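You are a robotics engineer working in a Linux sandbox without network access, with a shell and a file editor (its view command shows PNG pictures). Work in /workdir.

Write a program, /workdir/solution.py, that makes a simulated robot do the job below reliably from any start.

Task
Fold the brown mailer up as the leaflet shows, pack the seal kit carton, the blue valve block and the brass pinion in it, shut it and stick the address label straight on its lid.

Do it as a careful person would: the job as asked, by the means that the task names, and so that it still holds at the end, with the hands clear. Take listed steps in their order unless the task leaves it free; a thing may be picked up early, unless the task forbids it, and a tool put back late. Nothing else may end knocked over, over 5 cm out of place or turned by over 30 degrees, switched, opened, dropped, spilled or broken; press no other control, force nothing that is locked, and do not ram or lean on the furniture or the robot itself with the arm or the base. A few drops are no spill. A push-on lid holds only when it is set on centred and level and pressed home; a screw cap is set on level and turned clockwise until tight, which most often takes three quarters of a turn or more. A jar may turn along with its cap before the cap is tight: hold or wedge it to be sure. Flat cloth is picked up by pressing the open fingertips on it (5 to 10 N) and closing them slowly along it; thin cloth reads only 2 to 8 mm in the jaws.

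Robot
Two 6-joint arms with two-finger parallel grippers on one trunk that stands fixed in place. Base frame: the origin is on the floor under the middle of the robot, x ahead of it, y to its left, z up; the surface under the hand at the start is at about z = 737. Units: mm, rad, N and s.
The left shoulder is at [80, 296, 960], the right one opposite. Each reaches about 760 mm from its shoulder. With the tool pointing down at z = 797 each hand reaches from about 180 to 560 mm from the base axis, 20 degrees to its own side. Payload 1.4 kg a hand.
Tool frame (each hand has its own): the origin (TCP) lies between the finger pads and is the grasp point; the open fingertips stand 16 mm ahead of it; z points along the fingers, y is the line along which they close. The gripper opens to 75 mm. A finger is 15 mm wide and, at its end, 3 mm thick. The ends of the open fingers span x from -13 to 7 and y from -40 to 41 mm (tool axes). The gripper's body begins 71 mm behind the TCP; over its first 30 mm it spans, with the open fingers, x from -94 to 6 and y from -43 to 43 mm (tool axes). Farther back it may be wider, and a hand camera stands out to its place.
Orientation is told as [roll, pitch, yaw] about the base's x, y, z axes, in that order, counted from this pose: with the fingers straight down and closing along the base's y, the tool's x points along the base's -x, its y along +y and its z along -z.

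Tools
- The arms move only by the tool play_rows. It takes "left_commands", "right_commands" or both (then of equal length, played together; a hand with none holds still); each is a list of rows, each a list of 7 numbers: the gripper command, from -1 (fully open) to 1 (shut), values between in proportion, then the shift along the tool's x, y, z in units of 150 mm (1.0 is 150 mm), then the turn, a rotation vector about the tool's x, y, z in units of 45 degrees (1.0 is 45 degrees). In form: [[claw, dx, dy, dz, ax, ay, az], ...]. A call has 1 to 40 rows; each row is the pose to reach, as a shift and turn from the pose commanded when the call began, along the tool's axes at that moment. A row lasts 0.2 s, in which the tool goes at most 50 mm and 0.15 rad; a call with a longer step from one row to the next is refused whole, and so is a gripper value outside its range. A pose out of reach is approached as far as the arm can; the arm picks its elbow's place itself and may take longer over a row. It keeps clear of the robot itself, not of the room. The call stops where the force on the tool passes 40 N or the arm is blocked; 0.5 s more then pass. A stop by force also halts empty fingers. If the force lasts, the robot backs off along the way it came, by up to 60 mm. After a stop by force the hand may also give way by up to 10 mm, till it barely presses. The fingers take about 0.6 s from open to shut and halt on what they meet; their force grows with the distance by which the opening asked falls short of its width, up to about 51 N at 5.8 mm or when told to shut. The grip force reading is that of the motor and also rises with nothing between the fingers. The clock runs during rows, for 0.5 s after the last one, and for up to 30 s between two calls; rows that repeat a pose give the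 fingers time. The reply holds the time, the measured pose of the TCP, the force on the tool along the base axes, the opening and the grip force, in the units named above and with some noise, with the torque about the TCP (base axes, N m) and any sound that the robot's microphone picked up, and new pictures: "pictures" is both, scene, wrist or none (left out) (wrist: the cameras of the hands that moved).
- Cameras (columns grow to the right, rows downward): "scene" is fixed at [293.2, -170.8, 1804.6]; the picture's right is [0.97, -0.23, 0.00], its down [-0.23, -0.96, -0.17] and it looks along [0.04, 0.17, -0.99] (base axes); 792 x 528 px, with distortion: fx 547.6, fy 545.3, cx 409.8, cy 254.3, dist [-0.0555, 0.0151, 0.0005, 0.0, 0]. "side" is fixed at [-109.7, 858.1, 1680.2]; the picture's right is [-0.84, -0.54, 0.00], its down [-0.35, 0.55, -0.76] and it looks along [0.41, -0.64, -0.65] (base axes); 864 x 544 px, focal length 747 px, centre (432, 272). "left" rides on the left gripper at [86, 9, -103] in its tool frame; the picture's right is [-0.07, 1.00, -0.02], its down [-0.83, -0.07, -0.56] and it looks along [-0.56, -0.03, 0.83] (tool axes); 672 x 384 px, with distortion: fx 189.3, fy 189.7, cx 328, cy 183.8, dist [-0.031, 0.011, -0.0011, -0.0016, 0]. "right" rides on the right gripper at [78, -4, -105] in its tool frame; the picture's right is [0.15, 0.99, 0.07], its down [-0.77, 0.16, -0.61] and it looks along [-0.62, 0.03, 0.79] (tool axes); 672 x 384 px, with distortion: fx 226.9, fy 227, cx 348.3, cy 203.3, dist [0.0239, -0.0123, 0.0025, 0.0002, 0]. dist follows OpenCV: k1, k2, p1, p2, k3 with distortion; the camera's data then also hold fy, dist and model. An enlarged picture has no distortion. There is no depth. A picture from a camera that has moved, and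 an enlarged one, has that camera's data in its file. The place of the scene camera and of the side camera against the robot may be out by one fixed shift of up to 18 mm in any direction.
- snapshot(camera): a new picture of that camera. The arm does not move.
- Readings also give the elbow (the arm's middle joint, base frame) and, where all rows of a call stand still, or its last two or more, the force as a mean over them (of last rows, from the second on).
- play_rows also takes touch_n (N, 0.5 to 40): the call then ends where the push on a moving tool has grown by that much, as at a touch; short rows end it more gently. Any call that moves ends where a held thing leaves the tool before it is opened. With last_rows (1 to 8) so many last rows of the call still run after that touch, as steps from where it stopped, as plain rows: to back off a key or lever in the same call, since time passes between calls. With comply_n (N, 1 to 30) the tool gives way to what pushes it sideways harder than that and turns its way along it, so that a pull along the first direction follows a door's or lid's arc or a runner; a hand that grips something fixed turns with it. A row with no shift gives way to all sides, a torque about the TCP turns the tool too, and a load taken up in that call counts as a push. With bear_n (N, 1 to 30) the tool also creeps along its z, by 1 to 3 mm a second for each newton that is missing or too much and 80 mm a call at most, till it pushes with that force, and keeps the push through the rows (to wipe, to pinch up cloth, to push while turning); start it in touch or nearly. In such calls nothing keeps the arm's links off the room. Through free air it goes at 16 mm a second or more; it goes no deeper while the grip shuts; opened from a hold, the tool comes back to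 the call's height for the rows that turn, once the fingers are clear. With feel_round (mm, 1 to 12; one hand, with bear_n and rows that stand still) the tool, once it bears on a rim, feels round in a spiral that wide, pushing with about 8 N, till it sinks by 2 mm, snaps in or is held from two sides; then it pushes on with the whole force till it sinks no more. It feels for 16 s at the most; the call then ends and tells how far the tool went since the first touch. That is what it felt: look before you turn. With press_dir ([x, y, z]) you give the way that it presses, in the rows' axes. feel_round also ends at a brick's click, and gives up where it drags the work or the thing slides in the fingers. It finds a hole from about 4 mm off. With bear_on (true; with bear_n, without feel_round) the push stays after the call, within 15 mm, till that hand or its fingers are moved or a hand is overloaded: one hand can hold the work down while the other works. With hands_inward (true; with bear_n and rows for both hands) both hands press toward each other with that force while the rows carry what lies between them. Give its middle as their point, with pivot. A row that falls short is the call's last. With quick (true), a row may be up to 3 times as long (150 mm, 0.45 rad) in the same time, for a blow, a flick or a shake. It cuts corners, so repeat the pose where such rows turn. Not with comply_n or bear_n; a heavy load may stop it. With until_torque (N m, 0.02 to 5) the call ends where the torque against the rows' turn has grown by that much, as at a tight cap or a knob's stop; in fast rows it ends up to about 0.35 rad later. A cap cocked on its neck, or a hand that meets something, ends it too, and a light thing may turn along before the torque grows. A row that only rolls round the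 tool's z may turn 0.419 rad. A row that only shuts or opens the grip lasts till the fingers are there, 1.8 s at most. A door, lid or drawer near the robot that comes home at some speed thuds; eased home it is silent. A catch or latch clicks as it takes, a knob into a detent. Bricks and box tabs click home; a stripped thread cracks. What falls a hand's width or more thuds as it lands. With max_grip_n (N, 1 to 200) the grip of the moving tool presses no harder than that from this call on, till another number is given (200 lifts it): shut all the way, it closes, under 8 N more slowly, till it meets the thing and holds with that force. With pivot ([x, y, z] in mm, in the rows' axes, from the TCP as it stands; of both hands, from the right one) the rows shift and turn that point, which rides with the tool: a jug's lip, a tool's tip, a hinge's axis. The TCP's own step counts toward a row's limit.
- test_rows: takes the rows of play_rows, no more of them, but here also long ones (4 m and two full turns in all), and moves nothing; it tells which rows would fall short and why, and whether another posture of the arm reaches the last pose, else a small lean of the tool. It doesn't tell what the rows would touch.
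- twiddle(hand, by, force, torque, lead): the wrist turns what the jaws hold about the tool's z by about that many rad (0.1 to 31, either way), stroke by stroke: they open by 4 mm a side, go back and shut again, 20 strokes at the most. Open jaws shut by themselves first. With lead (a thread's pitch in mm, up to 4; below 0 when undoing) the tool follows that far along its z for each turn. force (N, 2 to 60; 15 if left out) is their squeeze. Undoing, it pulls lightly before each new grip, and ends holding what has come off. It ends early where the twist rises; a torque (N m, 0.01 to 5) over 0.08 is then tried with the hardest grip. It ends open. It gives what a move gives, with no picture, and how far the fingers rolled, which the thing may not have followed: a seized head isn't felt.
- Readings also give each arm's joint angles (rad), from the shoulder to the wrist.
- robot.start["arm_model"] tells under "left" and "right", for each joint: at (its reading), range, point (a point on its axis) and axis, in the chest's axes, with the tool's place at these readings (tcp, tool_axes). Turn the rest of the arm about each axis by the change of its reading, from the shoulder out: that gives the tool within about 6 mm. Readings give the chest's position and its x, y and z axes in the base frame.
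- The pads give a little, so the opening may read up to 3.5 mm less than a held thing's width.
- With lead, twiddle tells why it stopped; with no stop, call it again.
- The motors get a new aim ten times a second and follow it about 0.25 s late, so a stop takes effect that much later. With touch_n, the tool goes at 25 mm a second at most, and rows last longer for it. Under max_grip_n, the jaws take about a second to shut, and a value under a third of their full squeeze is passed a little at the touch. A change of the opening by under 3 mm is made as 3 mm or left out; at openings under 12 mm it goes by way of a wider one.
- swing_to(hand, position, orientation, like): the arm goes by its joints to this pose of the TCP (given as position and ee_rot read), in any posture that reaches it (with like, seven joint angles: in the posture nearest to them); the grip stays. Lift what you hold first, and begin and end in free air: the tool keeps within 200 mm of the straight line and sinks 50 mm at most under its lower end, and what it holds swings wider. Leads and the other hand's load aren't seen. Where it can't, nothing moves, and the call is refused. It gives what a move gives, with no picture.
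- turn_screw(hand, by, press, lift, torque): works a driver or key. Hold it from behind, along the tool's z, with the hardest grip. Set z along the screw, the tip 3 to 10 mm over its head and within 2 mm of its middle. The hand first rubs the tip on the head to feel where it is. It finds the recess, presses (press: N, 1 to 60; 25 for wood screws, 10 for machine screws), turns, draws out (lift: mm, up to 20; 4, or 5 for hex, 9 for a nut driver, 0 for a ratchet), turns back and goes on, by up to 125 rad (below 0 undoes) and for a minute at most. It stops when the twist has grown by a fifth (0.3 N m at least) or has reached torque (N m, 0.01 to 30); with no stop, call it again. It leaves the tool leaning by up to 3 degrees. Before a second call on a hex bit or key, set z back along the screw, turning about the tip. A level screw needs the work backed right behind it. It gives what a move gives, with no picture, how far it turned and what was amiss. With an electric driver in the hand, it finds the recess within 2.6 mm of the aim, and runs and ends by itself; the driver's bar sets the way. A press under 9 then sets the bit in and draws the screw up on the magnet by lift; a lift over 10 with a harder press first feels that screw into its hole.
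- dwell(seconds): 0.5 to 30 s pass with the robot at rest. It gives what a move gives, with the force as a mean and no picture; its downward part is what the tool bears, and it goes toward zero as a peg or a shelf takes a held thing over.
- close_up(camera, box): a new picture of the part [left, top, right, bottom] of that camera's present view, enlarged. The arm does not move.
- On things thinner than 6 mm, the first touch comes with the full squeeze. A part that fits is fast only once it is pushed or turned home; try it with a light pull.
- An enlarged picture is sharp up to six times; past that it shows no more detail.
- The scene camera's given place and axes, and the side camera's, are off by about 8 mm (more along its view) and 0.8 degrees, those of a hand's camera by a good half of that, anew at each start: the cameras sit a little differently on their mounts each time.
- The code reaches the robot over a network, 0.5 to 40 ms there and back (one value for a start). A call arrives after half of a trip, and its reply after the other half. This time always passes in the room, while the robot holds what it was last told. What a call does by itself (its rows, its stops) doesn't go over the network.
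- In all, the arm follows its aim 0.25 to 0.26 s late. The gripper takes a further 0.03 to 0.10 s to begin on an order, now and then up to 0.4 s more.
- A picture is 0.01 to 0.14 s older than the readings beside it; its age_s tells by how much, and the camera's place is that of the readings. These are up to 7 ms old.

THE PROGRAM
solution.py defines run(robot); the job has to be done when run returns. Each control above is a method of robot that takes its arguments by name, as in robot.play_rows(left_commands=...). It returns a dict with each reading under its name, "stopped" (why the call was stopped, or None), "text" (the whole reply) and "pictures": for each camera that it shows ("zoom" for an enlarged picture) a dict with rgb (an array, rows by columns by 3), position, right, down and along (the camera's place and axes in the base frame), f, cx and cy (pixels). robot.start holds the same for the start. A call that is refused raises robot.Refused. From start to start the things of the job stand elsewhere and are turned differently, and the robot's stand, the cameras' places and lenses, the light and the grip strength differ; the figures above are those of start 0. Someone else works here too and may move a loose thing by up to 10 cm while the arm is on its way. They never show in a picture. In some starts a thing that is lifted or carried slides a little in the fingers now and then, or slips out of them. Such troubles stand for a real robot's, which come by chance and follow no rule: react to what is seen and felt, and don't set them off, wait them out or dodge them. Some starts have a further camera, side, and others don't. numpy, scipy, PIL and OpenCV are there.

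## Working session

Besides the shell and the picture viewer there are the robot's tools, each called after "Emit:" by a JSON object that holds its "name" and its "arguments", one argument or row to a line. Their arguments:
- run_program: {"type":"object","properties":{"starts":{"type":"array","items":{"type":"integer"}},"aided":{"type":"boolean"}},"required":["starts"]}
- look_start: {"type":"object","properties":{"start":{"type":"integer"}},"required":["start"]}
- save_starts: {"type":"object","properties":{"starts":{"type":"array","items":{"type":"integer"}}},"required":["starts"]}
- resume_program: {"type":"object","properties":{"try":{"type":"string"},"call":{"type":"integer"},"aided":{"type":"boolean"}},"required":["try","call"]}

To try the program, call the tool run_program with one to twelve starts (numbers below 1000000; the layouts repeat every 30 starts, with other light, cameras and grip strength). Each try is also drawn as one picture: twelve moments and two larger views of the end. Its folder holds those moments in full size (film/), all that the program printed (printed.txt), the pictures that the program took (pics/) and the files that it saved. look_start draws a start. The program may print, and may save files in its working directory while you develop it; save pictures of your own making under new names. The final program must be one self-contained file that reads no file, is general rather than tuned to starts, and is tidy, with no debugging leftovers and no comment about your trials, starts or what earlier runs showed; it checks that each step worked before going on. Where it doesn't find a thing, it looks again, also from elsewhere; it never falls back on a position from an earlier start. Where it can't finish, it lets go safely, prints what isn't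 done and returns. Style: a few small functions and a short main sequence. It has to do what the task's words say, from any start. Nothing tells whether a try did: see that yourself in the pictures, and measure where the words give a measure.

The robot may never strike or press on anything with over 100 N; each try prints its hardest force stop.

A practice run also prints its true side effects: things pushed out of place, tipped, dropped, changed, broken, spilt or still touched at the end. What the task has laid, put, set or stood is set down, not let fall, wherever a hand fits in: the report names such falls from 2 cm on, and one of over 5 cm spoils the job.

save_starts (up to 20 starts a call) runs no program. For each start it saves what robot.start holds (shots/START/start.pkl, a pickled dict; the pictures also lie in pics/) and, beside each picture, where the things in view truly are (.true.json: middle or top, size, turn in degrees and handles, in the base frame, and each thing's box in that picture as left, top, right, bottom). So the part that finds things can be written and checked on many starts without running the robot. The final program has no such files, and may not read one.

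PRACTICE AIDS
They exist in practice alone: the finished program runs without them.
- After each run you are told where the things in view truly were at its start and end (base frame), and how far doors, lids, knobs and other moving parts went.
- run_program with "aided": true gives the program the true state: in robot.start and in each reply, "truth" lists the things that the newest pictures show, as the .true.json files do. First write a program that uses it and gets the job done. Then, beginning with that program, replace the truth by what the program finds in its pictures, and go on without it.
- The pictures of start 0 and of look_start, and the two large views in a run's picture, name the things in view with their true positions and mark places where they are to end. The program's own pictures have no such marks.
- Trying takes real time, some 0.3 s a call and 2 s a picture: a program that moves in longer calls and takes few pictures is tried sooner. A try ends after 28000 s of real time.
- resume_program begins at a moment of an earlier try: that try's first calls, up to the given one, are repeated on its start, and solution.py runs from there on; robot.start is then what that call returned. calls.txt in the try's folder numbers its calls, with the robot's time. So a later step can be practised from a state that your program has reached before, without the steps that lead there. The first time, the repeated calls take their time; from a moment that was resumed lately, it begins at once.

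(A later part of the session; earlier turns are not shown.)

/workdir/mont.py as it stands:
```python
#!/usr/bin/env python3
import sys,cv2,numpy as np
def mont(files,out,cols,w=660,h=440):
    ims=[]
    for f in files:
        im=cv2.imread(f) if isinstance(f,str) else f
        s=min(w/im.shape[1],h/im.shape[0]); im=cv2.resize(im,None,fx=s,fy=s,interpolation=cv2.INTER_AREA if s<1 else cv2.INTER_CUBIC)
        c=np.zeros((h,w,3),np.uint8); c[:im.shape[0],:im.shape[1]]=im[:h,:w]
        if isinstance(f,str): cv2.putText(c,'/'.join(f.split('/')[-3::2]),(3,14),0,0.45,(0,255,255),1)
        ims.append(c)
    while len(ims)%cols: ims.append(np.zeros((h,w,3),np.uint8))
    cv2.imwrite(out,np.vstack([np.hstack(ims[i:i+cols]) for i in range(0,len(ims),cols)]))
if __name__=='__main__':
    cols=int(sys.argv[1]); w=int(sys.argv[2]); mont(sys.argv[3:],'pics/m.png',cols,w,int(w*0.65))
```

Emit:
{"name": "run_program", "arguments": {
  "starts": [348,349,351,352,354,358,369,377,353,355,356,360]
}}

```text
start 348: the program ran to its end; ended at 913 s after 560 calls; force stops 0; side effects: none; picture: runs/128_start348/film.png
truly, at the start (base frame, mm): brown mailer middle [471.0, -160.0, 739.0], turned -14.0 degrees; seal kit carton middle [484.0, 259.0, 746.0], turned 49.0 degrees; brown mailer inside top [472.0, -156.0, 741.0], turned -14.0 degrees; blue valve block middle [345.0, 196.0, 746.0], turned -17.0 degrees; brass pinion middle [588.0, 262.0, 746.0], turned -21.0 degrees; address label middle [443.0, -501.0, 813.0], turned -132.0 degrees; brown mailer left front ear middle [316.0, -226.0, 739.0], turned to -0.0 degrees (shut 90.0, open 0.0); brown mailer left outer wall middle [331.0, -125.0, 739.0], turned to -0.0 degrees (shut 90.0, open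 0.0); brown mailer left wall top middle [292.0, -116.0, 739.0], turned to 0.0 degrees (shut 90.0, open 0.0); brown mailer front wall middle [447.0, -259.0, 739.0], turned to 0.0 degrees (shut 90.0, open 0.0); brown mailer left inner wall middle [254.0, -106.0, 739.0], turned to 0.0 degrees (shut 90.0, open 0.0); brown mailer left back ear middle [364.0, -29.0, 739.0], turned to 0.0 degrees (shut 90.0, open 0.0); brown mailer back wall middle [496.0, -59.0, 739.0], turned to -0.0 degrees (shut 90.0, open 0.0); brown mailer right front ear middle [579.0, -290.0, 739.0], turned to -0.0 degrees (shut 90.0, open 0.0); brown mailer right outer wall middle [612.0, -194.0, 739.0], turned to 0.0 degrees (shut 90.0, open 0.0); brown mailer left lid wing middle [399.0, 69.0, 739.0], turned to 0.0 degrees (shut 90.0, open 0.0)
truly, at the end (base frame, mm): brown mailer middle [388.0, -7.0, 739.0], turned -92.0 degrees; seal kit carton middle [384.0, -49.0, 749.0], turned -2.0 degrees; brown mailer inside top [392.0, -7.0, 741.0], turned -92.0 degrees; blue valve block middle [393.0, 47.0, 749.0], turned -2.0 degrees; brass pinion middle [388.0, 7.0, 749.0], turned 27.0 degrees; address label middle [386.0, -26.0, 812.0], turned -93.0 degrees
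truly, parts that move: brown mailer left front ear turns from 90 (shut) to 0 (open) degrees: -0 at the start, -37.6 to 159 on the way, 89.6 at the end; brown mailer left outer wall turns from 90 (shut) to 0 (open) degrees: -0 at the start, -5.9 to 90.1 on the way, 89.6 at the end; brown mailer left wall top turns from 90 (shut) to 0 (open) degrees: 0 at the start, -1 to 98.4 on the way, 85.2 at the end; brown mailer front wall turns from 90 (shut) to 0 (open) degrees: 0 at the start, 0 to 149.4 on the way, 89.3 at the end; brown mailer left inner wall turns from 90 (shut) to 0 (open) degrees: 0 at the start, -0.5 to 109.5 on the way, 94.2 at the end; brown mailer left back ear turns from 90 (shut) to 0 (open) degrees: 0 at the start, 0 to 155.3 on the way, 89.6 at the end; brown mailer back wall turns from 90 (shut) to 0 (open) degrees: -0 at the start, -0.1 to 91.1 on the way, 91 at the end; brown mailer right front ear turns from 90 (shut) to 0 (open) degrees: -0 at the start, -37.8 to 156.4 on the way, 89.6 at the end

start 349: the program ran to its end; ended at 916 s after 544 calls; force stops 0; side effects: none; picture: runs/128_start349/film.png
truly, at the start (base frame, mm): brown mailer middle [264.0, -83.0, 737.0], turned -96.0 degrees; seal kit carton middle [299.0, 236.0, 743.0], turned 71.0 degrees; brown mailer inside top [267.0, -83.0, 738.0], turned -96.0 degrees; blue valve block middle [414.0, 262.0, 743.0], turned 177.0 degrees; brass pinion middle [572.0, 254.0, 743.0], turned 87.0 degrees; address label middle [385.0, -507.0, 810.0], turned -71.0 degrees; brown mailer back wall middle [366.0, -94.0, 737.0], turned to -0.0 degrees (shut 90.0, open 0.0); brown mailer right back ear middle [349.0, -228.0, 737.0], turned to 0.0 degrees (shut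 90.0, open 0.0); brown mailer right outer wall middle [247.0, -227.0, 737.0], turned to -0.0 degrees (shut 90.0, open 0.0); brown mailer lid middle [467.0, -106.0, 737.0], turned to -0.0 degrees (shut 90.0, open 0.0); brown mailer front wall middle [161.0, -71.0, 737.0], turned to 0.0 degrees (shut 90.0, open 0.0); brown mailer right wall top middle [243.0, -266.0, 737.0], turned to 0.0 degrees (shut 90.0, open 0.0); brown mailer left back ear middle [380.0, 40.0, 737.0], turned to 0.0 degrees (shut 90.0, open 0.0); brown mailer left outer wall middle [280.0, 61.0, 737.0], turned to 0.0 degrees (shut 90.0, open 0.0); brown mailer right lid wing middle [453.0, -230.0, 737.0], turned to 0.0 degrees (shut 90.0, open 0.0); brown mailer right front ear middle [147.0, -206.0, 737.0], turned to -0.0 degrees (shut 90.0, open 0.0)
truly, at the end (base frame, mm): brown mailer middle [436.0, 11.0, 737.0], turned -77.0 degrees; seal kit carton middle [441.0, -30.0, 746.0], turned 15.0 degrees; brown mailer inside top [440.0, 12.0, 738.0], turned -77.0 degrees; blue valve block middle [424.0, 59.0, 746.0], turned -168.0 degrees; brass pinion middle [427.0, 19.0, 746.0], turned 55.0 degrees; address label middle [440.0, -9.0, 809.0], turned -77.0 degrees
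truly, parts that move: brown mailer back wall turns from 90 (shut) to 0 (open) degrees: -0 at the start, -0 to 91.1 on the way, 90.9 at the end; brown mailer right back ear turns from 90 (shut) to 0 (open) degrees: 0 at the start, 0 to 156.3 on the way, 89.6 at the end; brown mailer right outer wall turns from 90 (shut) to 0 (open) degrees: -0 at the start, -6.8 to 90.3 on the way, 89.7 at the end; brown mailer lid turns from 90 (shut) to 0 (open) degrees: -0 at the start, -3 to 91.1 on the way, 91.1 at the end; brown mailer front wall turns from 90 (shut) to 0 (open) degrees: 0 at the start, 0 to 147.2 on the way, 89.3 at the end; brown mailer right wall top turns from 90 (shut) to 0 (open) degrees: 0 at the start, -1.7 to 99.8 on the way, 83.5 at the end; brown mailer left back ear turns from 90 (shut) to 0 (open) degrees: 0 at the start, 0 to 155.8 on the way, 89.6 at the end; brown mailer left outer wall turns from 90 (shut) to 0 (open) degrees: 0 at the start, -6.4 to 90.1 on the way, 89.7 at the end

start 351: the program ran to its end; ended at 844 s after 492 calls; force stops 0; side effects: none; picture: runs/128_start351/film.png
truly, at the start (base frame, mm): brown mailer middle [265.0, 191.0, 736.0], turned -111.0 degrees; seal kit carton middle [384.0, 546.0, 742.0], turned -26.0 degrees; brown mailer inside top [269.0, 190.0, 738.0], turned -111.0 degrees; blue valve block middle [125.0, 603.0, 743.0], turned 21.0 degrees; brass pinion middle [259.0, 638.0, 743.0], turned -5.0 degrees; address label middle [359.0, -210.0, 810.0], turned -84.0 degrees; brown mailer right back ear middle [311.0, 29.0, 736.0], turned to 0.0 degrees (shut 90.0, open 0.0); brown mailer right wall top middle [199.0, 19.0, 736.0], turned to 0.0 degrees (shut 90.0, open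 0.0); brown mailer right outer wall middle [213.0, 56.0, 736.0], turned to -0.0 degrees (shut 90.0, open 0.0); brown mailer right inner wall middle [185.0, -18.0, 736.0], turned to 0.0 degrees (shut 90.0, open 0.0); brown mailer right lid wing middle [412.0, 2.0, 736.0], turned to 0.0 degrees (shut 90.0, open 0.0); brown mailer back wall middle [361.0, 155.0, 736.0], turned to -0.0 degrees (shut 90.0, open 0.0); brown mailer right front ear middle [122.0, 102.0, 736.0], turned to -0.0 degrees (shut 90.0, open 0.0); label feeder middle [394.0, -206.0, 772.0], turned -84.0 degrees; brown mailer lid middle [456.0, 118.0, 736.0], turned to -0.0 degrees (shut 90.0, open 0.0); brown mailer front wall middle [169.0, 228.0, 736.0], turned to 0.0 degrees (shut 90.0, open 0.0)
truly, at the end (base frame, mm): brown mailer middle [466.0, 40.0, 736.0], turned -76.0 degrees; seal kit carton middle [474.0, -3.0, 745.0], turned 15.0 degrees; brown mailer inside top [469.0, 41.0, 738.0], turned -76.0 degrees; blue valve block middle [451.0, 90.0, 746.0], turned 13.0 degrees; brass pinion middle [456.0, 51.0, 746.0], turned -48.0 degrees; address label middle [473.0, 20.0, 809.0], turned -76.0 degrees
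truly, parts that move: brown mailer right back ear turns from 90 (shut) to 0 (open) degrees: 0 at the start, 0 to 154.6 on the way, 89.6 at the end; brown mailer right wall top turns from 90 (shut) to 0 (open) degrees: 0 at the start, -1.4 to 99.7 on the way, 80.4 at the end; brown mailer right outer wall turns from 90 (shut) to 0 (open) degrees: -0 at the start, -6.7 to 90.3 on the way, 89.7 at the end; brown mailer right inner wall turns from 90 (shut) to 0 (open) degrees: 0 at the start, -0.9 to 107.3 on the way, 99 at the end; brown mailer right lid wing turns from 90 (shut) to 0 (open) degrees: 0 at the start, 0 to 172 on the way, 103.1 at the end; brown mailer back wall turns from 90 (shut) to 0 (open) degrees: -0 at the start, -0 to 91.1 on the way, 91 at the end; brown mailer right front ear turns from 90 (shut) to 0 (open) degrees: -0 at the start, -42.3 to 153.1 on the way, 89.6 at the end; brown mailer lid turns from 90 (shut) to 0 (open) degrees: -0 at the start, -3.9 to 91.1 on the way, 91.1 at the end

start 352: the program ran to its end; ended at 835 s after 506 calls; force stops 0; side effects: none; picture: runs/128_start352/film.png
truly, at the start (base frame, mm): brown mailer middle [347.0, -32.0, 747.0], turned -74.0 degrees; seal kit carton middle [377.0, 300.0, 754.0], turned 3.0 degrees; brown mailer inside top [351.0, -31.0, 749.0], turned -74.0 degrees; blue valve block middle [545.0, 286.0, 753.0], turned 140.0 degrees; brass pinion middle [531.0, 369.0, 754.0], turned -157.0 degrees; address label middle [533.0, -412.0, 821.0], turned -88.0 degrees; brown mailer front wall middle [248.0, -60.0, 747.0], turned to 0.0 degrees (shut 90.0, open 0.0); brown mailer right outer wall middle [386.0, -172.0, 747.0], turned to -0.0 degrees (shut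 90.0, open 0.0); brown mailer right front ear middle [285.0, -190.0, 747.0], turned to -0.0 degrees (shut 90.0, open 0.0); brown mailer back wall middle [447.0, -5.0, 747.0], turned to -0.0 degrees (shut 90.0, open 0.0); brown mailer right wall top middle [397.0, -210.0, 747.0], turned to 0.0 degrees (shut 90.0, open 0.0); brown mailer right back ear middle [481.0, -135.0, 747.0], turned to 0.0 degrees (shut 90.0, open 0.0); brown mailer left front ear middle [213.0, 71.0, 747.0], turned to -0.0 degrees (shut 90.0, open 0.0); brown mailer left outer wall middle [308.0, 107.0, 747.0], turned to 0.0 degrees (shut 90.0, open 0.0); brown mailer right inner wall middle [407.0, -248.0, 747.0], turned to 0.0 degrees (shut 90.0, open 0.0); brown mailer left back ear middle [409.0, 125.0, 747.0], turned to 0.0 degrees (shut 90.0, open 0.0)
truly, at the end (base frame, mm): brown mailer middle [384.0, 22.0, 747.0], turned -89.0 degrees; seal kit carton middle [382.0, -24.0, 757.0], turned 0.0 degrees; brown mailer inside top [388.0, 22.0, 749.0], turned -89.0 degrees; blue valve block middle [382.0, 74.0, 756.0], turned -180.0 degrees; brass pinion middle [380.0, 37.0, 757.0], turned 133.0 degrees; address label middle [385.0, 0.0, 820.0], turned -90.0 degrees
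truly, parts that move: brown mailer front wall turns from 90 (shut) to 0 (open) degrees: 0 at the start, 0 to 150.4 on the way, 89.3 at the end; brown mailer right outer wall turns from 90 (shut) to 0 (open) degrees: -0 at the start, -6.6 to 90.3 on the way, 89.6 at the end; brown mailer right front ear turns from 90 (shut) to 0 (open) degrees: -0 at the start, -41.5 to 158.9 on the way, 89.6 at the end; brown mailer back wall turns from 90 (shut) to 0 (open) degrees: -0 at the start, -0 to 91.1 on the way, 90.9 at the end; brown mailer right wall top turns from 90 (shut) to 0 (open) degrees: 0 at the start, -1.2 to 99.8 on the way, 87.3 at the end; brown mailer right back ear turns from 90 (shut) to 0 (open) degrees: 0 at the start, 0 to 159 on the way, 89.6 at the end; brown mailer left front ear turns from 90 (shut) to 0 (open) degrees: -0 at the start, -41.6 to 157.9 on the way, 89.6 at the end; brown mailer left outer wall turns from 90 (shut) to 0 (open) degrees: 0 at the start, -5.4 to 90.3 on the way, 89.7 at the end

start 354: the program ran to its end; ended at 972 s after 582 calls; force stops 0; side effects: none; picture: runs/128_start354/film.png
truly, at the start (base frame, mm): brown mailer middle [428.0, 63.0, 742.0], turned -15.0 degrees; seal kit carton middle [248.0, 508.0, 749.0], turned 9.0 degrees; brown mailer inside top [429.0, 66.0, 743.0], turned -15.0 degrees; blue valve block middle [430.0, 522.0, 748.0], turned 170.0 degrees; brass pinion middle [283.0, 397.0, 748.0], turned 88.0 degrees; address label middle [339.0, -269.0, 815.0], turned -96.0 degrees; label feeder middle [374.0, -272.0, 778.0], turned -96.0 degrees; brown mailer left lid wing middle [362.0, 293.0, 742.0], turned to 0.0 degrees (shut 90.0, open 0.0); brown mailer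 left back ear middle [325.0, 196.0, 742.0], turned to 0.0 degrees (shut 90.0, open 0.0); brown mailer left inner wall middle [212.0, 122.0, 742.0], turned to 0.0 degrees (shut 90.0, open 0.0); brown mailer left wall top middle [250.0, 111.0, 742.0], turned to 0.0 degrees (shut 90.0, open 0.0); brown mailer left outer wall middle [288.0, 101.0, 742.0], turned to 0.0 degrees (shut 90.0, open 0.0); brown mailer lid middle [482.0, 260.0, 742.0], turned to 0.0 degrees (shut 90.0, open 0.0); brown mailer back wall middle [455.0, 162.0, 742.0], turned to -0.0 degrees (shut 90.0, open 0.0); brown mailer tuck flap middle [508.0, 354.0, 742.0], turned to -0.0 degrees (shut 90.0, open 0.0); brown mailer front wall middle [401.0, -37.0, 742.0], turned to 0.0 degrees (shut 90.0, open 0.0)
truly, at the end (base frame, mm): brown mailer middle [416.0, 13.0, 742.0], turned -93.0 degrees; seal kit carton middle [410.0, -32.0, 752.0], turned -3.0 degrees; brown mailer inside top [420.0, 13.0, 743.0], turned -93.0 degrees; blue valve block middle [417.0, 65.0, 751.0], turned 176.0 degrees; brass pinion middle [413.0, 25.0, 751.0], turned 147.0 degrees; address label middle [415.0, -9.0, 814.0], turned -93.0 degrees
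truly, parts that move: brown mailer left lid wing turns from 90 (shut) to 0 (open) degrees: 0 at the start, -1.4 to 172 on the way, 103.2 at the end; brown mailer left back ear turns from 90 (shut) to 0 (open) degrees: 0 at the start, 0 to 156.9 on the way, 89.6 at the end; brown mailer left inner wall turns from 90 (shut) to 0 (open) degrees: 0 at the start, -0.8 to 105.4 on the way, 97.2 at the end; brown mailer left wall top turns from 90 (shut) to 0 (open) degrees: 0 at the start, -1.4 to 98.3 on the way, 82.2 at the end; brown mailer left outer wall turns from 90 (shut) to 0 (open) degrees: 0 at the start, -6.3 to 90.3 on the way, 89.7 at the end; brown mailer lid turns from 90 (shut) to 0 (open) degrees: 0 at the start, -3.9 to 91 on the way, 91 at the end; brown mailer back wall turns from 90 (shut) to 0 (open) degrees: -0 at the start, -0 to 91.1 on the way, 91 at the end; brown mailer tuck flap turns from 90 (shut) to 0 (open) degrees: -0 at the start, -0.7 to 114.2 on the way, 88.6 at the end

start 358: the program ran to its end; ended at 850 s after 514 calls; force stops 0; side effects: none; picture: runs/128_start358/film.png
truly, at the start (base frame, mm): brown mailer middle [322.0, -18.0, 736.0], turned -126.0 degrees; seal kit carton middle [498.0, 336.0, 742.0], turned 21.0 degrees; brown mailer inside top [325.0, -20.0, 737.0], turned -126.0 degrees; blue valve block middle [346.0, 431.0, 743.0], turned -49.0 degrees; brass pinion middle [396.0, 256.0, 742.0], turned 153.0 degrees; address label middle [338.0, -347.0, 809.0], turned -103.0 degrees; brown mailer front wall middle [238.0, 42.0, 736.0], turned to 0.0 degrees (shut 90.0, open 0.0); brown mailer right front ear middle [160.0, -68.0, 736.0], turned to -0.0 degrees (shut 90.0, open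 0.0); brown mailer left front ear middle [318.0, 151.0, 736.0], turned to -0.0 degrees (shut 90.0, open 0.0); brown mailer right outer wall middle [237.0, -136.0, 736.0], turned to -0.0 degrees (shut 90.0, open 0.0); brown mailer left inner wall middle [452.0, 164.0, 736.0], turned to 0.0 degrees (shut 90.0, open 0.0); brown mailer left wall top middle [430.0, 132.0, 736.0], turned to 0.0 degrees (shut 90.0, open 0.0); brown mailer back wall middle [406.0, -78.0, 736.0], turned to -0.0 degrees (shut 90.0, open 0.0); brown mailer right wall top middle [214.0, -168.0, 736.0], turned to 0.0 degrees (shut 90.0, open 0.0); brown mailer left outer wall middle [406.0, 100.0, 736.0], turned to 0.0 degrees (shut 90.0, open 0.0); brown mailer right back ear middle [326.0, -187.0, 736.0], turned to 0.0 degrees (shut 90.0, open 0.0)
truly, at the end (base frame, mm): brown mailer middle [425.0, 52.0, 736.0], turned -86.0 degrees; seal kit carton middle [422.0, 8.0, 745.0], turned 5.0 degrees; brown mailer inside top [429.0, 52.0, 737.0], turned -86.0 degrees; blue valve block middle [421.0, 104.0, 746.0], turned 3.0 degrees; brass pinion middle [418.0, 66.0, 745.0], turned 129.0 degrees; address label middle [429.0, 30.0, 809.0], turned -86.0 degrees
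truly, parts that move: brown mailer front wall turns from 90 (shut) to 0 (open) degrees: 0 at the start, 0 to 149.4 on the way, 89.3 at the end; brown mailer right front ear turns from 90 (shut) to 0 (open) degrees: -0 at the start, -38.2 to 155.8 on the way, 89.6 at the end; brown mailer left front ear turns from 90 (shut) to 0 (open) degrees: -0 at the start, -38.3 to 157.7 on the way, 89.6 at the end; brown mailer right outer wall turns from 90 (shut) to 0 (open) degrees: -0 at the start, -6.6 to 90.3 on the way, 89.7 at the end; brown mailer left inner wall turns from 90 (shut) to 0 (open) degrees: 0 at the start, -0.8 to 110.3 on the way, 98.8 at the end; brown mailer left wall top turns from 90 (shut) to 0 (open) degrees: 0 at the start, -1.3 to 94 on the way, 80.6 at the end; brown mailer back wall turns from 90 (shut) to 0 (open) degrees: -0 at the start, -0 to 91.1 on the way, 91 at the end; brown mailer right wall top turns from 90 (shut) to 0 (open) degrees: 0 at the start, -1.4 to 99.3 on the way, 81 at the end

start 369: the program ran to its end; ended at 786 s after 476 calls; force stops 0; side effects: none; picture: runs/128_start369/film.png
truly, at the start (base frame, mm): brown mailer middle [391.0, 168.0, 736.0], turned -84.0 degrees; seal kit carton middle [582.0, 532.0, 742.0], turned 62.0 degrees; brown mailer inside top [395.0, 168.0, 737.0], turned -84.0 degrees; blue valve block middle [465.0, 682.0, 742.0], turned -157.0 degrees; brass pinion middle [289.0, 579.0, 742.0], turned 176.0 degrees; address label middle [687.0, -192.0, 809.0], turned -45.0 degrees; brown mailer right front ear middle [304.0, 23.0, 736.0], turned to -0.0 degrees (shut 90.0, open 0.0); brown mailer right outer wall middle [406.0, 24.0, 736.0], turned to -0.0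 degrees (shut 90.0, open 0.0); brown mailer right wall top middle [410.0, -16.0, 736.0], turned to 0.0 degrees (shut 90.0, open 0.0); brown mailer right inner wall middle [414.0, -55.0, 736.0], turned to 0.0 degrees (shut 90.0, open 0.0); brown mailer front wall middle [289.0, 157.0, 736.0], turned to 0.0 degrees (shut 90.0, open 0.0); brown mailer right back ear middle [506.0, 44.0, 736.0], turned to 0.0 degrees (shut 90.0, open 0.0); brown mailer left inner wall middle [368.0, 391.0, 736.0], turned to 0.0 degrees (shut 90.0, open 0.0); brown mailer back wall middle [494.0, 179.0, 736.0], turned to -0.0 degrees (shut 90.0, open 0.0); brown mailer left front ear middle [276.0, 292.0, 736.0], turned to -0.0 degrees (shut 90.0, open 0.0); brown mailer left wall top middle [372.0, 352.0, 736.0], turned to 0.0 degrees (shut 90.0, open 0.0)
truly, at the end (base frame, mm): brown mailer middle [460.0, -23.0, 736.0], turned -81.0 degrees; seal kit carton middle [470.0, -63.0, 745.0], turned 9.0 degrees; brown mailer inside top [464.0, -22.0, 737.0], turned -81.0 degrees; blue valve block middle [448.0, 33.0, 745.0], turned -171.0 degrees; brass pinion middle [444.0, -3.0, 745.0], turned 115.0 degrees; address label middle [461.0, -42.0, 808.0], turned -81.0 degrees
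truly, parts that move: brown mailer right front ear turns from 90 (shut) to 0 (open) degrees: -0 at the start, -26.8 to 156.5 on the way, 89.6 at the end; brown mailer right outer wall turns from 90 (shut) to 0 (open) degrees: -0 at the start, -6 to 90.3 on the way, 89.7 at the end; brown mailer right wall top turns from 90 (shut) to 0 (open) degrees: 0 at the start, -1.1 to 99.8 on the way, 80.4 at the end; brown mailer right inner wall turns from 90 (shut) to 0 (open) degrees: 0 at the start, -0.6 to 107.5 on the way, 98.9 at the end; brown mailer front wall turns from 90 (shut) to 0 (open) degrees: 0 at the start, 0 to 146.3 on the way, 89.3 at the end; brown mailer right back ear turns from 90 (shut) to 0 (open) degrees: 0 at the start, 0 to 156.9 on the way, 89.6 at the end; brown mailer left inner wall turns from 90 (shut) to 0 (open) degrees: 0 at the start, -1.7 to 106.9 on the way, 97.6 at the end; brown mailer back wall turns from 90 (shut) to 0 (open) degrees: -0 at the start, -0 to 91.1 on the way, 90.9 at the end

start 377: the program ran to its end; ended at 842 s after 512 calls; force stops 0; side effects: none; picture: runs/128_start377/film.png
truly, at the start (base frame, mm): brown mailer middle [334.0, -25.0, 746.0], turned -76.0 degrees; seal kit carton middle [594.0, 393.0, 753.0], turned -43.0 degrees; brown mailer inside top [338.0, -24.0, 747.0], turned -76.0 degrees; blue valve block middle [390.0, 244.0, 752.0], turned -166.0 degrees; brass pinion middle [470.0, 312.0, 752.0], turned 55.0 degrees; address label middle [443.0, -427.0, 819.0], turned -101.0 degrees; brown mailer front wall middle [235.0, -50.0, 746.0], turned to 0.0 degrees (shut 90.0, open 0.0); brown mailer right front ear middle [269.0, -181.0, 746.0], turned to -0.0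 degrees (shut 90.0, open 0.0); brown mailer right outer wall middle [370.0, -165.0, 746.0], turned to -0.0 degrees (shut 90.0, open 0.0); brown mailer left inner wall middle [279.0, 192.0, 746.0], turned to 0.0 degrees (shut 90.0, open 0.0); brown mailer left wall top middle [289.0, 154.0, 746.0], turned to 0.0 degrees (shut 90.0, open 0.0); brown mailer left front ear middle [202.0, 81.0, 746.0], turned to -0.0 degrees (shut 90.0, open 0.0); brown mailer left outer wall middle [299.0, 116.0, 746.0], turned to 0.0 degrees (shut 90.0, open 0.0); brown mailer right wall top middle [380.0, -204.0, 746.0], turned to 0.0 degrees (shut 90.0, open 0.0); brown mailer left back ear middle [400.0, 131.0, 746.0], turned to 0.0 degrees (shut 90.0, open 0.0); brown mailer back wall middle [434.0, 0.0, 746.0], turned to -0.0 degrees (shut 90.0, open 0.0)
truly, at the end (base frame, mm): brown mailer middle [433.0, -4.0, 746.0], turned -86.0 degrees; seal kit carton middle [434.0, -50.0, 756.0], turned 4.0 degrees; brown mailer inside top [437.0, -3.0, 747.0], turned -86.0 degrees; blue valve block middle [430.0, 46.0, 755.0], turned -177.0 degrees; brass pinion middle [428.0, 8.0, 755.0], turned -7.0 degrees; address label middle [434.0, -24.0, 819.0], turned -85.0 degrees
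truly, parts that move: brown mailer front wall turns from 90 (shut) to 0 (open) degrees: 0 at the start, 0 to 149 on the way, 89.3 at the end; brown mailer right front ear turns from 90 (shut) to 0 (open) degrees: -0 at the start, -36.3 to 158.7 on the way, 89.6 at the end; brown mailer right outer wall turns from 90 (shut) to 0 (open) degrees: -0 at the start, -7.6 to 90.3 on the way, 89.7 at the end; brown mailer left inner wall turns from 90 (shut) to 0 (open) degrees: 0 at the start, -0.7 to 105 on the way, 98 at the end; brown mailer left wall top turns from 90 (shut) to 0 (open) degrees: 0 at the start, -1.1 to 98.1 on the way, 81.4 at the end; brown mailer left front ear turns from 90 (shut) to 0 (open) degrees: -0 at the start, -36.5 to 157.9 on the way, 89.6 at the end; brown mailer left outer wall turns from 90 (shut) to 0 (open) degrees: 0 at the start, -5.6 to 90.3 on the way, 89.7 at the end; brown mailer right wall top turns from 90 (shut) to 0 (open) degrees: 0 at the start, -1.8 to 99.8 on the way, 82.4 at the end

start 353: the program ran to its end; ended at 791 s after 484 calls; force stops 0; side effects: none; picture: runs/128_start353/film.png
truly, at the start (base frame, mm): brown mailer middle [398.0, 85.0, 741.0], turned -74.0 degrees; seal kit carton middle [375.0, 445.0, 748.0], turned -70.0 degrees; brown mailer inside top [402.0, 86.0, 742.0], turned -74.0 degrees; blue valve block middle [726.0, 424.0, 747.0], turned 169.0 degrees; brass pinion middle [438.0, 317.0, 748.0], turned -149.0 degrees; address label middle [338.0, -362.0, 814.0], turned -127.0 degrees; brown mailer right front ear middle [338.0, -73.0, 741.0], turned to -0.0 degrees (shut 90.0, open 0.0); brown mailer front wall middle [299.0, 56.0, 741.0], turned to 0.0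 degrees (shut 90.0, open 0.0); brown mailer left wall top middle [347.0, 263.0, 741.0], turned to 0.0 degrees (shut 90.0, open 0.0); brown mailer left inner wall middle [336.0, 300.0, 741.0], turned to 0.0 degrees (shut 90.0, open 0.0); brown mailer left outer wall middle [358.0, 224.0, 741.0], turned to 0.0 degrees (shut 90.0, open 0.0); brown mailer left front ear middle [263.0, 187.0, 741.0], turned to -0.0 degrees (shut 90.0, open 0.0); brown mailer right outer wall middle [438.0, -54.0, 741.0], turned to -0.0 degrees (shut 90.0, open 0.0); brown mailer right wall top middle [449.0, -93.0, 741.0], turned to 0.0 degrees (shut 90.0, open 0.0); brown mailer left back ear middle [458.0, 243.0, 741.0], turned to 0.0 degrees (shut 90.0, open 0.0); brown mailer right inner wall middle [460.0, -130.0, 741.0], turned to 0.0 degrees (shut 90.0, open 0.0)
truly, at the end (base frame, mm): brown mailer middle [430.0, 20.0, 741.0], turned -83.0 degrees; seal kit carton middle [434.0, -26.0, 751.0], turned 6.0 degrees; brown mailer inside top [434.0, 21.0, 742.0], turned -83.0 degrees; blue valve block middle [421.0, 68.0, 750.0], turned -174.0 degrees; brass pinion middle [424.0, 30.0, 751.0], turned -157.0 degrees; address label middle [433.0, -1.0, 814.0], turned -84.0 degrees; label feeder middle [366.0, -383.0, 777.0], turned -127.0 degrees
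truly, parts that move: brown mailer right front ear turns from 90 (shut) to 0 (open) degrees: -0 at the start, -38.5 to 158.7 on the way, 89.6 at the end; brown mailer front wall turns from 90 (shut) to 0 (open) degrees: 0 at the start, 0 to 149.6 on the way, 89.3 at the end; brown mailer left wall top turns from 90 (shut) to 0 (open) degrees: 0 at the start, -1.3 to 98.3 on the way, 81.9 at the end; brown mailer left inner wall turns from 90 (shut) to 0 (open) degrees: 0 at the start, -0.9 to 101.6 on the way, 97.4 at the end; brown mailer left outer wall turns from 90 (shut) to 0 (open) degrees: 0 at the start, -5.5 to 90.3 on the way, 89.7 at the end; brown mailer left front ear turns from 90 (shut) to 0 (open) degrees: -0 at the start, -38.7 to 156.6 on the way, 89.6 at the end; brown mailer right outer wall turns from 90 (shut) to 0 (open) degrees: -0 at the start, -6.5 to 90.3 on the way, 89.7 at the end; brown mailer right wall top turns from 90 (shut) to 0 (open) degrees: 0 at the start, -1.3 to 99.6 on the way, 83.5 at the end

start 355: the program ran to its end; ended at 803 s after 497 calls; force stops 1, the hardest at 40 N; side effects: none; picture: runs/128_start355/film.png
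truly, at the start (base frame, mm): brown mailer middle [455.0, 52.0, 743.0], turned -53.0 degrees; seal kit carton middle [393.0, 482.0, 750.0], turned 174.0 degrees; brown mailer inside top [458.0, 55.0, 744.0], turned -53.0 degrees; blue valve block middle [523.0, 348.0, 749.0], turned -155.0 degrees; brass pinion middle [237.0, 346.0, 749.0], turned -28.0 degrees; address label middle [424.0, -456.0, 816.0], turned -89.0 degrees; brown mailer front wall middle [373.0, -10.0, 743.0], turned to 0.0 degrees (shut 90.0, open 0.0); brown mailer left inner wall middle [320.0, 231.0, 743.0], turned to 0.0 degrees (shut 90.0, open 0.0); brown mailer left wall top middle [343.0, 200.0, 743.0], turned to 0.0 degrees (shut 90.0, open 0.0); brown mailer left front ear middle [292.0, 99.0, 743.0], turned to -0.0 degrees (shut 90.0, open 0.0); brown mailer left outer wall middle [367.0, 168.0, 743.0], turned to 0.0 degrees (shut 90.0, open 0.0); brown mailer left back ear middle [454.0, 221.0, 743.0], turned to 0.0 degrees (shut 90.0, open 0.0); brown mailer right front ear middle [455.0, -117.0, 743.0], turned to -0.0 degrees (shut 90.0, open 0.0); brown mailer left lid wing middle [543.0, 275.0, 743.0], turned to 0.0 degrees (shut 90.0, open 0.0); brown mailer right outer wall middle [542.0, -63.0, 743.0], turned to -0.0 degrees (shut 90.0, open 0.0); brown mailer back wall middle [537.0, 115.0, 743.0], turned to -0.0 degrees (shut 90.0, open 0.0)
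truly, at the end (base frame, mm): brown mailer middle [421.0, 23.0, 743.0], turned -76.0 degrees; seal kit carton middle [428.0, -21.0, 753.0], turned -166.0 degrees; brown mailer inside top [425.0, 24.0, 744.0], turned -76.0 degrees; blue valve block middle [409.0, 74.0, 752.0], turned -166.0 degrees; brass pinion middle [405.0, 35.0, 752.0], turned 19.0 degrees; address label middle [426.0, 2.0, 815.0], turned -77.0 degrees
truly, parts that move: brown mailer front wall turns from 90 (shut) to 0 (open) degrees: 0 at the start, 0 to 149.8 on the way, 89.3 at the end; brown mailer left inner wall turns from 90 (shut) to 0 (open) degrees: 0 at the start, -0.7 to 105.6 on the way, 97.8 at the end; brown mailer left wall top turns from 90 (shut) to 0 (open) degrees: 0 at the start, -1.1 to 99.6 on the way, 81.6 at the end; brown mailer left front ear turns from 90 (shut) to 0 (open) degrees: -0 at the start, -39.9 to 158.8 on the way, 89.6 at the end; brown mailer left outer wall turns from 90 (shut) to 0 (open) degrees: 0 at the start, -6.2 to 90.3 on the way, 89.7 at the end; brown mailer left back ear turns from 90 (shut) to 0 (open) degrees: 0 at the start, 0 to 155.6 on the way, 89.6 at the end; brown mailer right front ear turns from 90 (shut) to 0 (open) degrees: -0 at the start, -39.8 to 160.9 on the way, 89.6 at the end; brown mailer left lid wing turns from 90 (shut) to 0 (open) degrees: 0 at the start, 0 to 172 on the way, 103.2 at the end

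start 356: the program ran to its end; ended at 959 s after 568 calls; force stops 0; side effects: blue valve block was let fall 5 cm into its place; picture: runs/128_start356/film.png
truly, at the start (base frame, mm): brown mailer middle [433.0, -78.0, 737.0], turned -120.0 degrees; seal kit carton middle [518.0, 272.0, 743.0], turned -140.0 degrees; brown mailer inside top [436.0, -80.0, 738.0], turned -120.0 degrees; blue valve block middle [701.0, 46.0, 743.0], turned -153.0 degrees; brass pinion middle [405.0, 202.0, 744.0], turned -98.0 degrees; address label middle [463.0, -495.0, 810.0], turned -114.0 degrees; brown mailer right outer wall middle [361.0, -204.0, 737.0], turned to -0.0 degrees (shut 90.0, open 0.0); brown mailer right wall top middle [341.0, -238.0, 737.0], turned to 0.0 degrees (shut 90.0, open 0.0); brown mailer right inner wall middle [321.0, -272.0, 737.0], turned to 0.0 degrees (shut 90.0, open 0.0); brown mailer right front ear middle [277.0, -144.0, 737.0], turned to -0.0 degrees (shut 90.0, open 0.0); brown mailer right back ear middle [454.0, -246.0, 737.0], turned to 0.0 degrees (shut 90.0, open 0.0); brown mailer left front ear middle [412.0, 90.0, 737.0], turned to -0.0 degrees (shut 90.0, open 0.0); brown mailer front wall middle [344.0, -27.0, 737.0], turned to 0.0 degrees (shut 90.0, open 0.0); brown mailer back wall middle [522.0, -129.0, 737.0], turned to -0.0 degrees (shut 90.0, open 0.0); brown mailer right lid wing middle [549.0, -288.0, 737.0], turned to 0.0 degrees (shut 90.0, open 0.0); brown mailer left outer wall middle [505.0, 48.0, 737.0], turned to 0.0 degrees (shut 90.0, open 0.0)
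truly, at the end (base frame, mm): brown mailer middle [401.0, 7.0, 737.0], turned -90.0 degrees; seal kit carton middle [399.0, -36.0, 746.0], turned 178.0 degrees; brown mailer inside top [405.0, 7.0, 738.0], turned -90.0 degrees; blue valve block middle [453.0, 126.0, 752.0], turned -179.0 degrees; brass pinion middle [392.0, 22.0, 747.0], turned -152.0 degrees; address label middle [402.0, -14.0, 809.0], turned -90.0 degrees
truly, parts that move: brown mailer right outer wall turns from 90 (shut) to 0 (open) degrees: -0 at the start, -5.9 to 90.3 on the way, 89.7 at the end; brown mailer right wall top turns from 90 (shut) to 0 (open) degrees: 0 at the start, -1.2 to 99.6 on the way, 81.2 at the end; brown mailer right inner wall turns from 90 (shut) to 0 (open) degrees: 0 at the start, -0.8 to 105.5 on the way, 98.2 at the end; brown mailer right front ear turns from 90 (shut) to 0 (open) degrees: -0 at the start, -34.7 to 158.2 on the way, 89.6 at the end; brown mailer right back ear turns from 90 (shut) to 0 (open) degrees: 0 at the start, 0 to 158.6 on the way, 89.6 at the end; brown mailer left front ear turns from 90 (shut) to 0 (open) degrees: -0 at the start, -34.6 to 157.1 on the way, 89.6 at the end; brown mailer front wall turns from 90 (shut) to 0 (open) degrees: 0 at the start, 0 to 148.7 on the way, 89.3 at the end; brown mailer back wall turns from 90 (shut) to 0 (open) degrees: -0 at the start, -0 to 91.1 on the way, 91 at the end

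start 360: the program ran to its end; ended at 850 s after 514 calls; force stops 1, the hardest at 40 N; side effects: none; picture: runs/128_start360/film.png
truly, at the start (base frame, mm): brown mailer middle [382.0, 16.0, 739.0], turned -96.0 degrees; seal kit carton middle [328.0, 345.0, 746.0], turned 45.0 degrees; brown mailer inside top [386.0, 15.0, 740.0], turned -96.0 degrees; blue valve block middle [480.0, 296.0, 745.0], turned -13.0 degrees; brass pinion middle [250.0, 260.0, 745.0], turned 61.0 degrees; address label middle [371.0, -345.0, 812.0], turned -84.0 degrees; brown mailer right outer wall middle [366.0, -128.0, 739.0], turned to -0.0 degrees (shut 90.0, open 0.0); brown mailer right front ear middle [266.0, -107.0, 739.0], turned to -0.0 degrees (shut 90.0, open 0.0); brown mailer right wall top middle [362.0, -168.0, 739.0], turned to 0.0 degrees (shut 90.0, open 0.0); brown mailer front wall middle [280.0, 27.0, 739.0], turned to 0.0 degrees (shut 90.0, open 0.0); brown mailer right inner wall middle [357.0, -207.0, 739.0], turned to 0.0 degrees (shut 90.0, open 0.0); brown mailer right back ear middle [468.0, -130.0, 739.0], turned to 0.0 degrees (shut 90.0, open 0.0); brown mailer left front ear middle [296.0, 161.0, 739.0], turned to -0.0 degrees (shut 90.0, open 0.0); brown mailer left inner wall middle [407.0, 238.0, 739.0], turned to 0.0 degrees (shut 90.0, open 0.0); brown mailer left wall top middle [403.0, 199.0, 739.0], turned to 0.0 degrees (shut 90.0, open 0.0); brown mailer left outer wall middle [399.0, 160.0, 739.0], turned to 0.0 degrees (shut 90.0, open 0.0)
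truly, at the end (base frame, mm): brown mailer middle [402.0, 19.0, 739.0], turned -90.0 degrees; seal kit carton middle [402.0, -26.0, 749.0], turned -1.0 degrees; brown mailer inside top [406.0, 19.0, 740.0], turned -90.0 degrees; blue valve block middle [401.0, 72.0, 748.0], turned -1.0 degrees; brass pinion middle [397.0, 31.0, 748.0], turned -1.0 degrees; address label middle [399.0, -1.0, 811.0], turned -91.0 degrees
truly, parts that move: brown mailer right outer wall turns from 90 (shut) to 0 (open) degrees: -0 at the start, -6.7 to 90.3 on the way, 89.7 at the end; brown mailer right front ear turns from 90 (shut) to 0 (open) degrees: -0 at the start, -27.9 to 156.9 on the way, 89.6 at the end; brown mailer right wall top turns from 90 (shut) to 0 (open) degrees: 0 at the start, -1.1 to 99.3 on the way, 80.7 at the end; brown mailer front wall turns from 90 (shut) to 0 (open) degrees: 0 at the start, 0 to 146.9 on the way, 89.3 at the end; brown mailer right inner wall turns from 90 (shut) to 0 (open) degrees: 0 at the start, -0.6 to 105.5 on the way, 98.6 at the end; brown mailer right back ear turns from 90 (shut) to 0 (open) degrees: 0 at the start, 0 to 155.7 on the way, 89.6 at the end; brown mailer left front ear turns from 90 (shut) to 0 (open) degrees: -0 at the start, -27.9 to 159.1 on the way, 89.6 at the end; brown mailer left inner wall turns from 90 (shut) to 0 (open) degrees: 0 at the start, -0.7 to 111.4 on the way, 90.6 at the end
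```

```bash
cd /workdir; for d in runs/128_*; do echo "$d: $(cat $d/printed.txt | head -3)"; done; ls runs/128_start356/pics/*.png | sort -V | xargs -n1 basename | sed 's/.png//' | tr '\n' ' '; ./mont.py 6 250 $(for d in runs/128_*; do ls $d/pics/*zoom.png | sort -V | tail -n 1; done)
```

```text
runs/128_start348: 
runs/128_start349: 
runs/128_start351: 
runs/128_start352: 
runs/128_start353: 
runs/128_start354: 
runs/128_start355: 
runs/128_start356: 
runs/128_start358: 
runs/128_start360: 
runs/128_start369: 
runs/128_start377: 
000_left 000_right 000_scene 000_side 003_scene 006_left 009_left 011_left 013_left 015_left 017_left 022_right 024_right 026_right 029_right 031_right 033_right 035_zoom 036_scene 037_zoom 038_scene 039_scene 040_scene 041_scene 046_left 057_scene 062_left 073_scene 083_scene 088_left 098_scene 099_zoom 117_zoom 135_zoom 140_left 144_left 148_left 152_left 157_left 161_left 165_left 172_right 176_right 180_right 184_right 189_right 193_right 197_right 200_zoom 201_scene 202_scene 203_scene 204_zoom 222_zoom 223_zoom 246_zoom 247_zoom 248_zoom 263_zoom 264_zoom 280_zoom 281_zoom 298_zoom 299_zoom 307_zoom 315_zoom 332_zoom 333_zoom 342_zoom 349_zoom 383_zoom 384_zoom 410_zoom 411_zoom 416_left 423_scene 427_left 432_zoom 439_zoom 440_zoom 444_left 450_zoom 457_zoom 459_scene 460_zoom 461_zoom 467_zoom 471_left 476_zoom 484_zoom 485_zoom 546_zoom 547_zoom 566_zoom 567_scene 568_zoom 569_scene 575_right 576_zoom 580_zoom 595_zoom 596_zoom 606_zoom 608_zoom 609_zoom 
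```

View /workdir/pics/m.png

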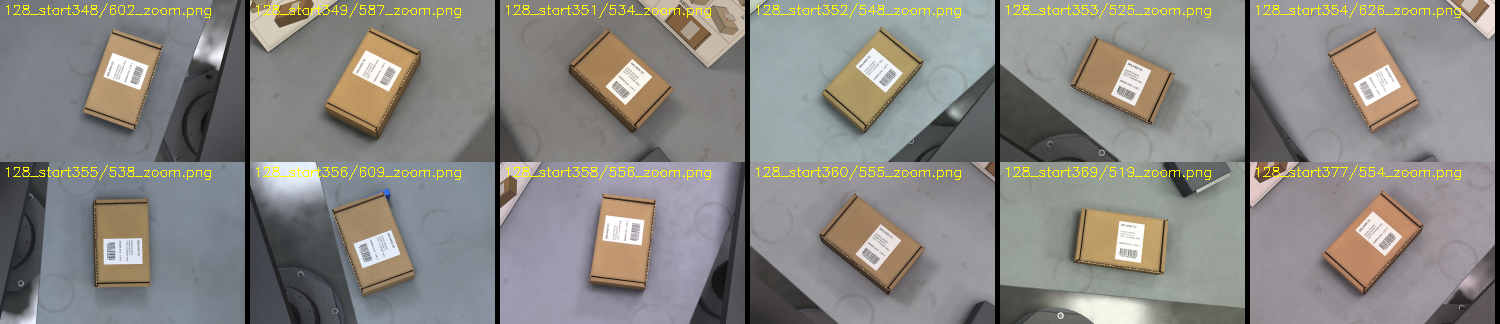

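```bash
cd /workdir && d=runs/128_start356/pics; ./mont.py 3 500 $d/444_left.png $d/450_zoom.png $d/457_zoom.png $d/460_zoom.png $d/467_zoom.png $d/484_zoom.png; grep -n -E "close_up|snapshot" runs/128_start356/calls.txt | awk -F'[: ]' '$1>395 && $1<445 {printf "%s:%s ", $2, $5}'; echo; sed -n 400,422p runs/128_start356/calls.txt | tr '\n' ';'; ./mk stop=pinion > /dev/null
```

```text
396:close_up 403:close_up 404:close_up 408:snapshot 413:close_up 420:close_up 422:snapshot 423:close_up 424:close_up 430:close_up 434:snapshot 439:close_up 
400 707.6 s play_rows;401 708.7 s play_rows;402 711.5 s play_rows;403 711.5 s close_up;404 711.7 s close_up;405 713.0 s swing_to;406 714.2 s play_rows;407 714.9 s play_rows;408 714.9 s snapshot;409 716.6 s play_rows;410 720.0 s play_rows;411 720.9 s play_rows;412 723.8 s play_rows;413 723.8 s close_up;414 727.1 s play_rows;415 728.1 s play_rows;416 728.8 s play_rows;417 731.6 s play_rows;418 732.7 s play_rows;419 734.7 s play_rows;420 734.8 s close_up;421 736.9 s swing_to;422 736.9 s snapshot;
```

View /workdir/pics/m.png

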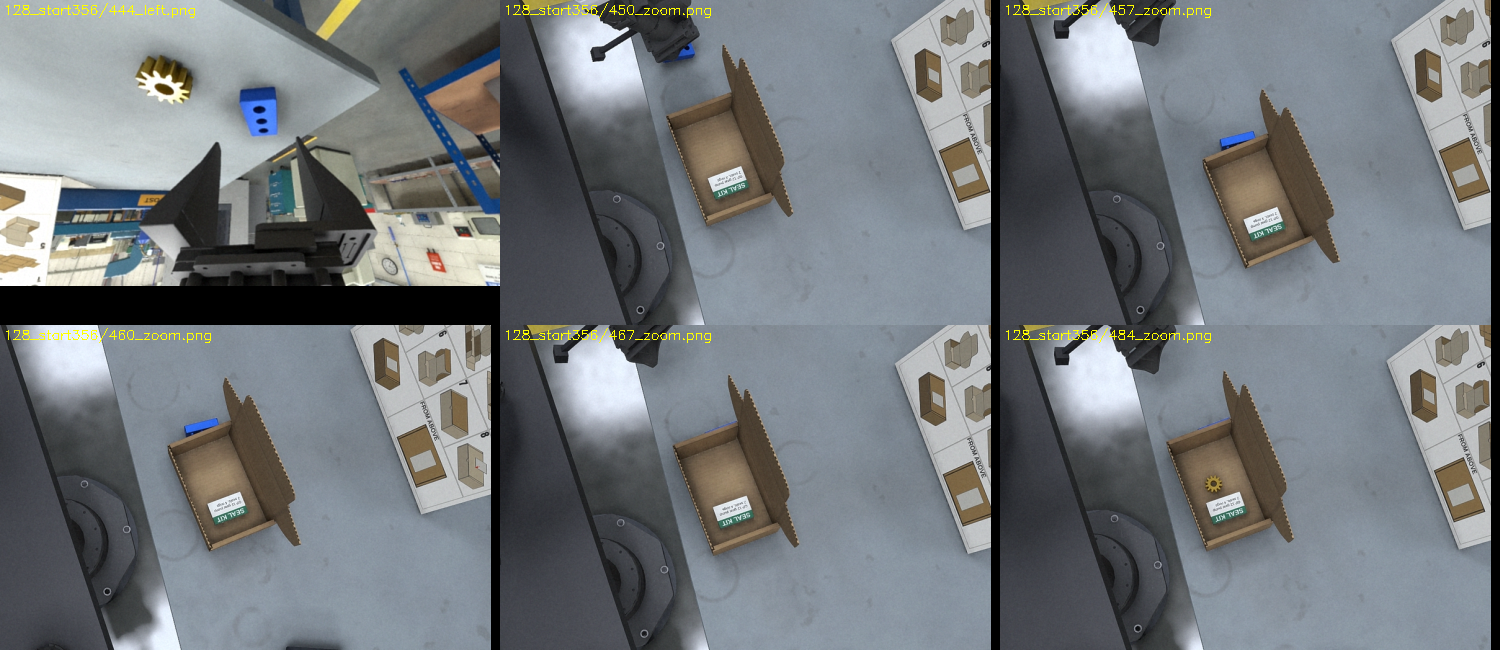

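Emit:
{"name": "run_program", "arguments": {
  "starts": [356],
  "aided": true
}}

```text
start 356: the program ran to its end; ended at 803 s after 474 calls; force stops 0; side effects: none; picture: runs/129_start356/film.png
truly, at the start (base frame, mm): brown mailer middle [433.0, -78.0, 737.0], turned -120.0 degrees; seal kit carton middle [518.0, 272.0, 743.0], turned -140.0 degrees; brown mailer inside top [436.0, -80.0, 738.0], turned -120.0 degrees; blue valve block middle [701.0, 46.0, 743.0], turned -153.0 degrees; brass pinion middle [405.0, 202.0, 744.0], turned -98.0 degrees; address label middle [463.0, -495.0, 810.0], turned -114.0 degrees; brown mailer right outer wall middle [361.0, -204.0, 737.0], turned to -0.0 degrees (shut 90.0, open 0.0); brown mailer right wall top middle [341.0, -238.0, 737.0], turned to 0.0 degrees (shut 90.0, open 0.0); brown mailer right inner wall middle [321.0, -272.0, 737.0], turned to 0.0 degrees (shut 90.0, open 0.0); brown mailer right front ear middle [277.0, -144.0, 737.0], turned to -0.0 degrees (shut 90.0, open 0.0); brown mailer right back ear middle [454.0, -246.0, 737.0], turned to 0.0 degrees (shut 90.0, open 0.0); brown mailer left front ear middle [412.0, 90.0, 737.0], turned to -0.0 degrees (shut 90.0, open 0.0); brown mailer front wall middle [344.0, -27.0, 737.0], turned to 0.0 degrees (shut 90.0, open 0.0); brown mailer back wall middle [522.0, -129.0, 737.0], turned to -0.0 degrees (shut 90.0, open 0.0); brown mailer right lid wing middle [549.0, -288.0, 737.0], turned to 0.0 degrees (shut 90.0, open 0.0); brown mailer left outer wall middle [505.0, 48.0, 737.0], turned to 0.0 degrees (shut 90.0, open 0.0)
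truly, at the end (base frame, mm): brown mailer middle [384.0, 5.0, 737.0], turned -89.0 degrees; seal kit carton middle [382.0, -38.0, 746.0], turned -179.0 degrees; brown mailer inside top [388.0, 5.0, 738.0], turned -89.0 degrees; blue valve block middle [380.0, 52.0, 746.0], turned -179.0 degrees; brass pinion middle [418.0, 406.0, 744.0], turned -98.0 degrees; address label middle [463.0, -495.0, 810.0], turned -114.0 degrees; brown mailer left lid wing middle [449.0, 131.0, 876.0], turned to -0.7 degrees (shut 90.0, open 0.0); brown mailer left wall top middle [382.0, 110.0, 811.0], turned to 79.2 degrees (shut 90.0, open 0.0); brown mailer left front ear middle [345.0, 109.0, 773.0], turned to 89.6 degrees (shut 90.0, open 0.0); brown mailer left outer wall middle [382.0, 113.0, 774.0], turned to 89.7 degrees (shut 90.0, open 0.0); brown mailer left inner wall middle [382.0, 106.0, 775.0], turned to 100.2 degrees (shut 90.0, open 0.0); brown mailer left back ear middle [418.0, 110.0, 772.0], turned to 89.6 degrees (shut 90.0, open 0.0); brown mailer lid middle [452.0, 6.0, 875.0], turned to -0.7 degrees (shut 90.0, open 0.0); brown mailer tuck flap middle [453.0, 6.0, 973.0], turned to 0.2 degrees (shut 90.0, open 0.0); brown mailer front wall middle [317.0, 3.0, 773.0], turned to 89.2 degrees (shut 90.0, open 0.0); brown mailer back wall middle [451.0, 6.0, 774.0], turned to 90.0 degrees (shut 90.0, open 0.0)
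truly, parts that move: brown mailer right outer wall turns from 90 (shut) to 0 (open) degrees: -0 at the start, -6.8 to 90.3 on the way, 89.6 at the end; brown mailer right wall top turns from 90 (shut) to 0 (open) degrees: 0 at the start, -1.7 to 99.5 on the way, 87.1 at the end; brown mailer right inner wall turns from 90 (shut) to 0 (open) degrees: 0 at the start, -1.1 to 111.6 on the way, 92.3 at the end; brown mailer right front ear turns from 90 (shut) to 0 (open) degrees: -0 at the start, -40.9 to 158.5 on the way, 89.6 at the end; brown mailer right back ear turns from 90 (shut) to 0 (open) degrees: 0 at the start, 0 to 158.2 on the way, 89.6 at the end; brown mailer left front ear turns from 90 (shut) to 0 (open) degrees: -0 at the start, -40.8 to 157.2 on the way, 89.6 at the end; brown mailer front wall turns from 90 (shut) to 0 (open) degrees: 0 at the start, 0 to 150.1 on the way, 89.2 at the end; brown mailer back wall turns from 90 (shut) to 0 (open) degrees: -0 at the start, -0 to 90.6 on the way, 90 at the end
```

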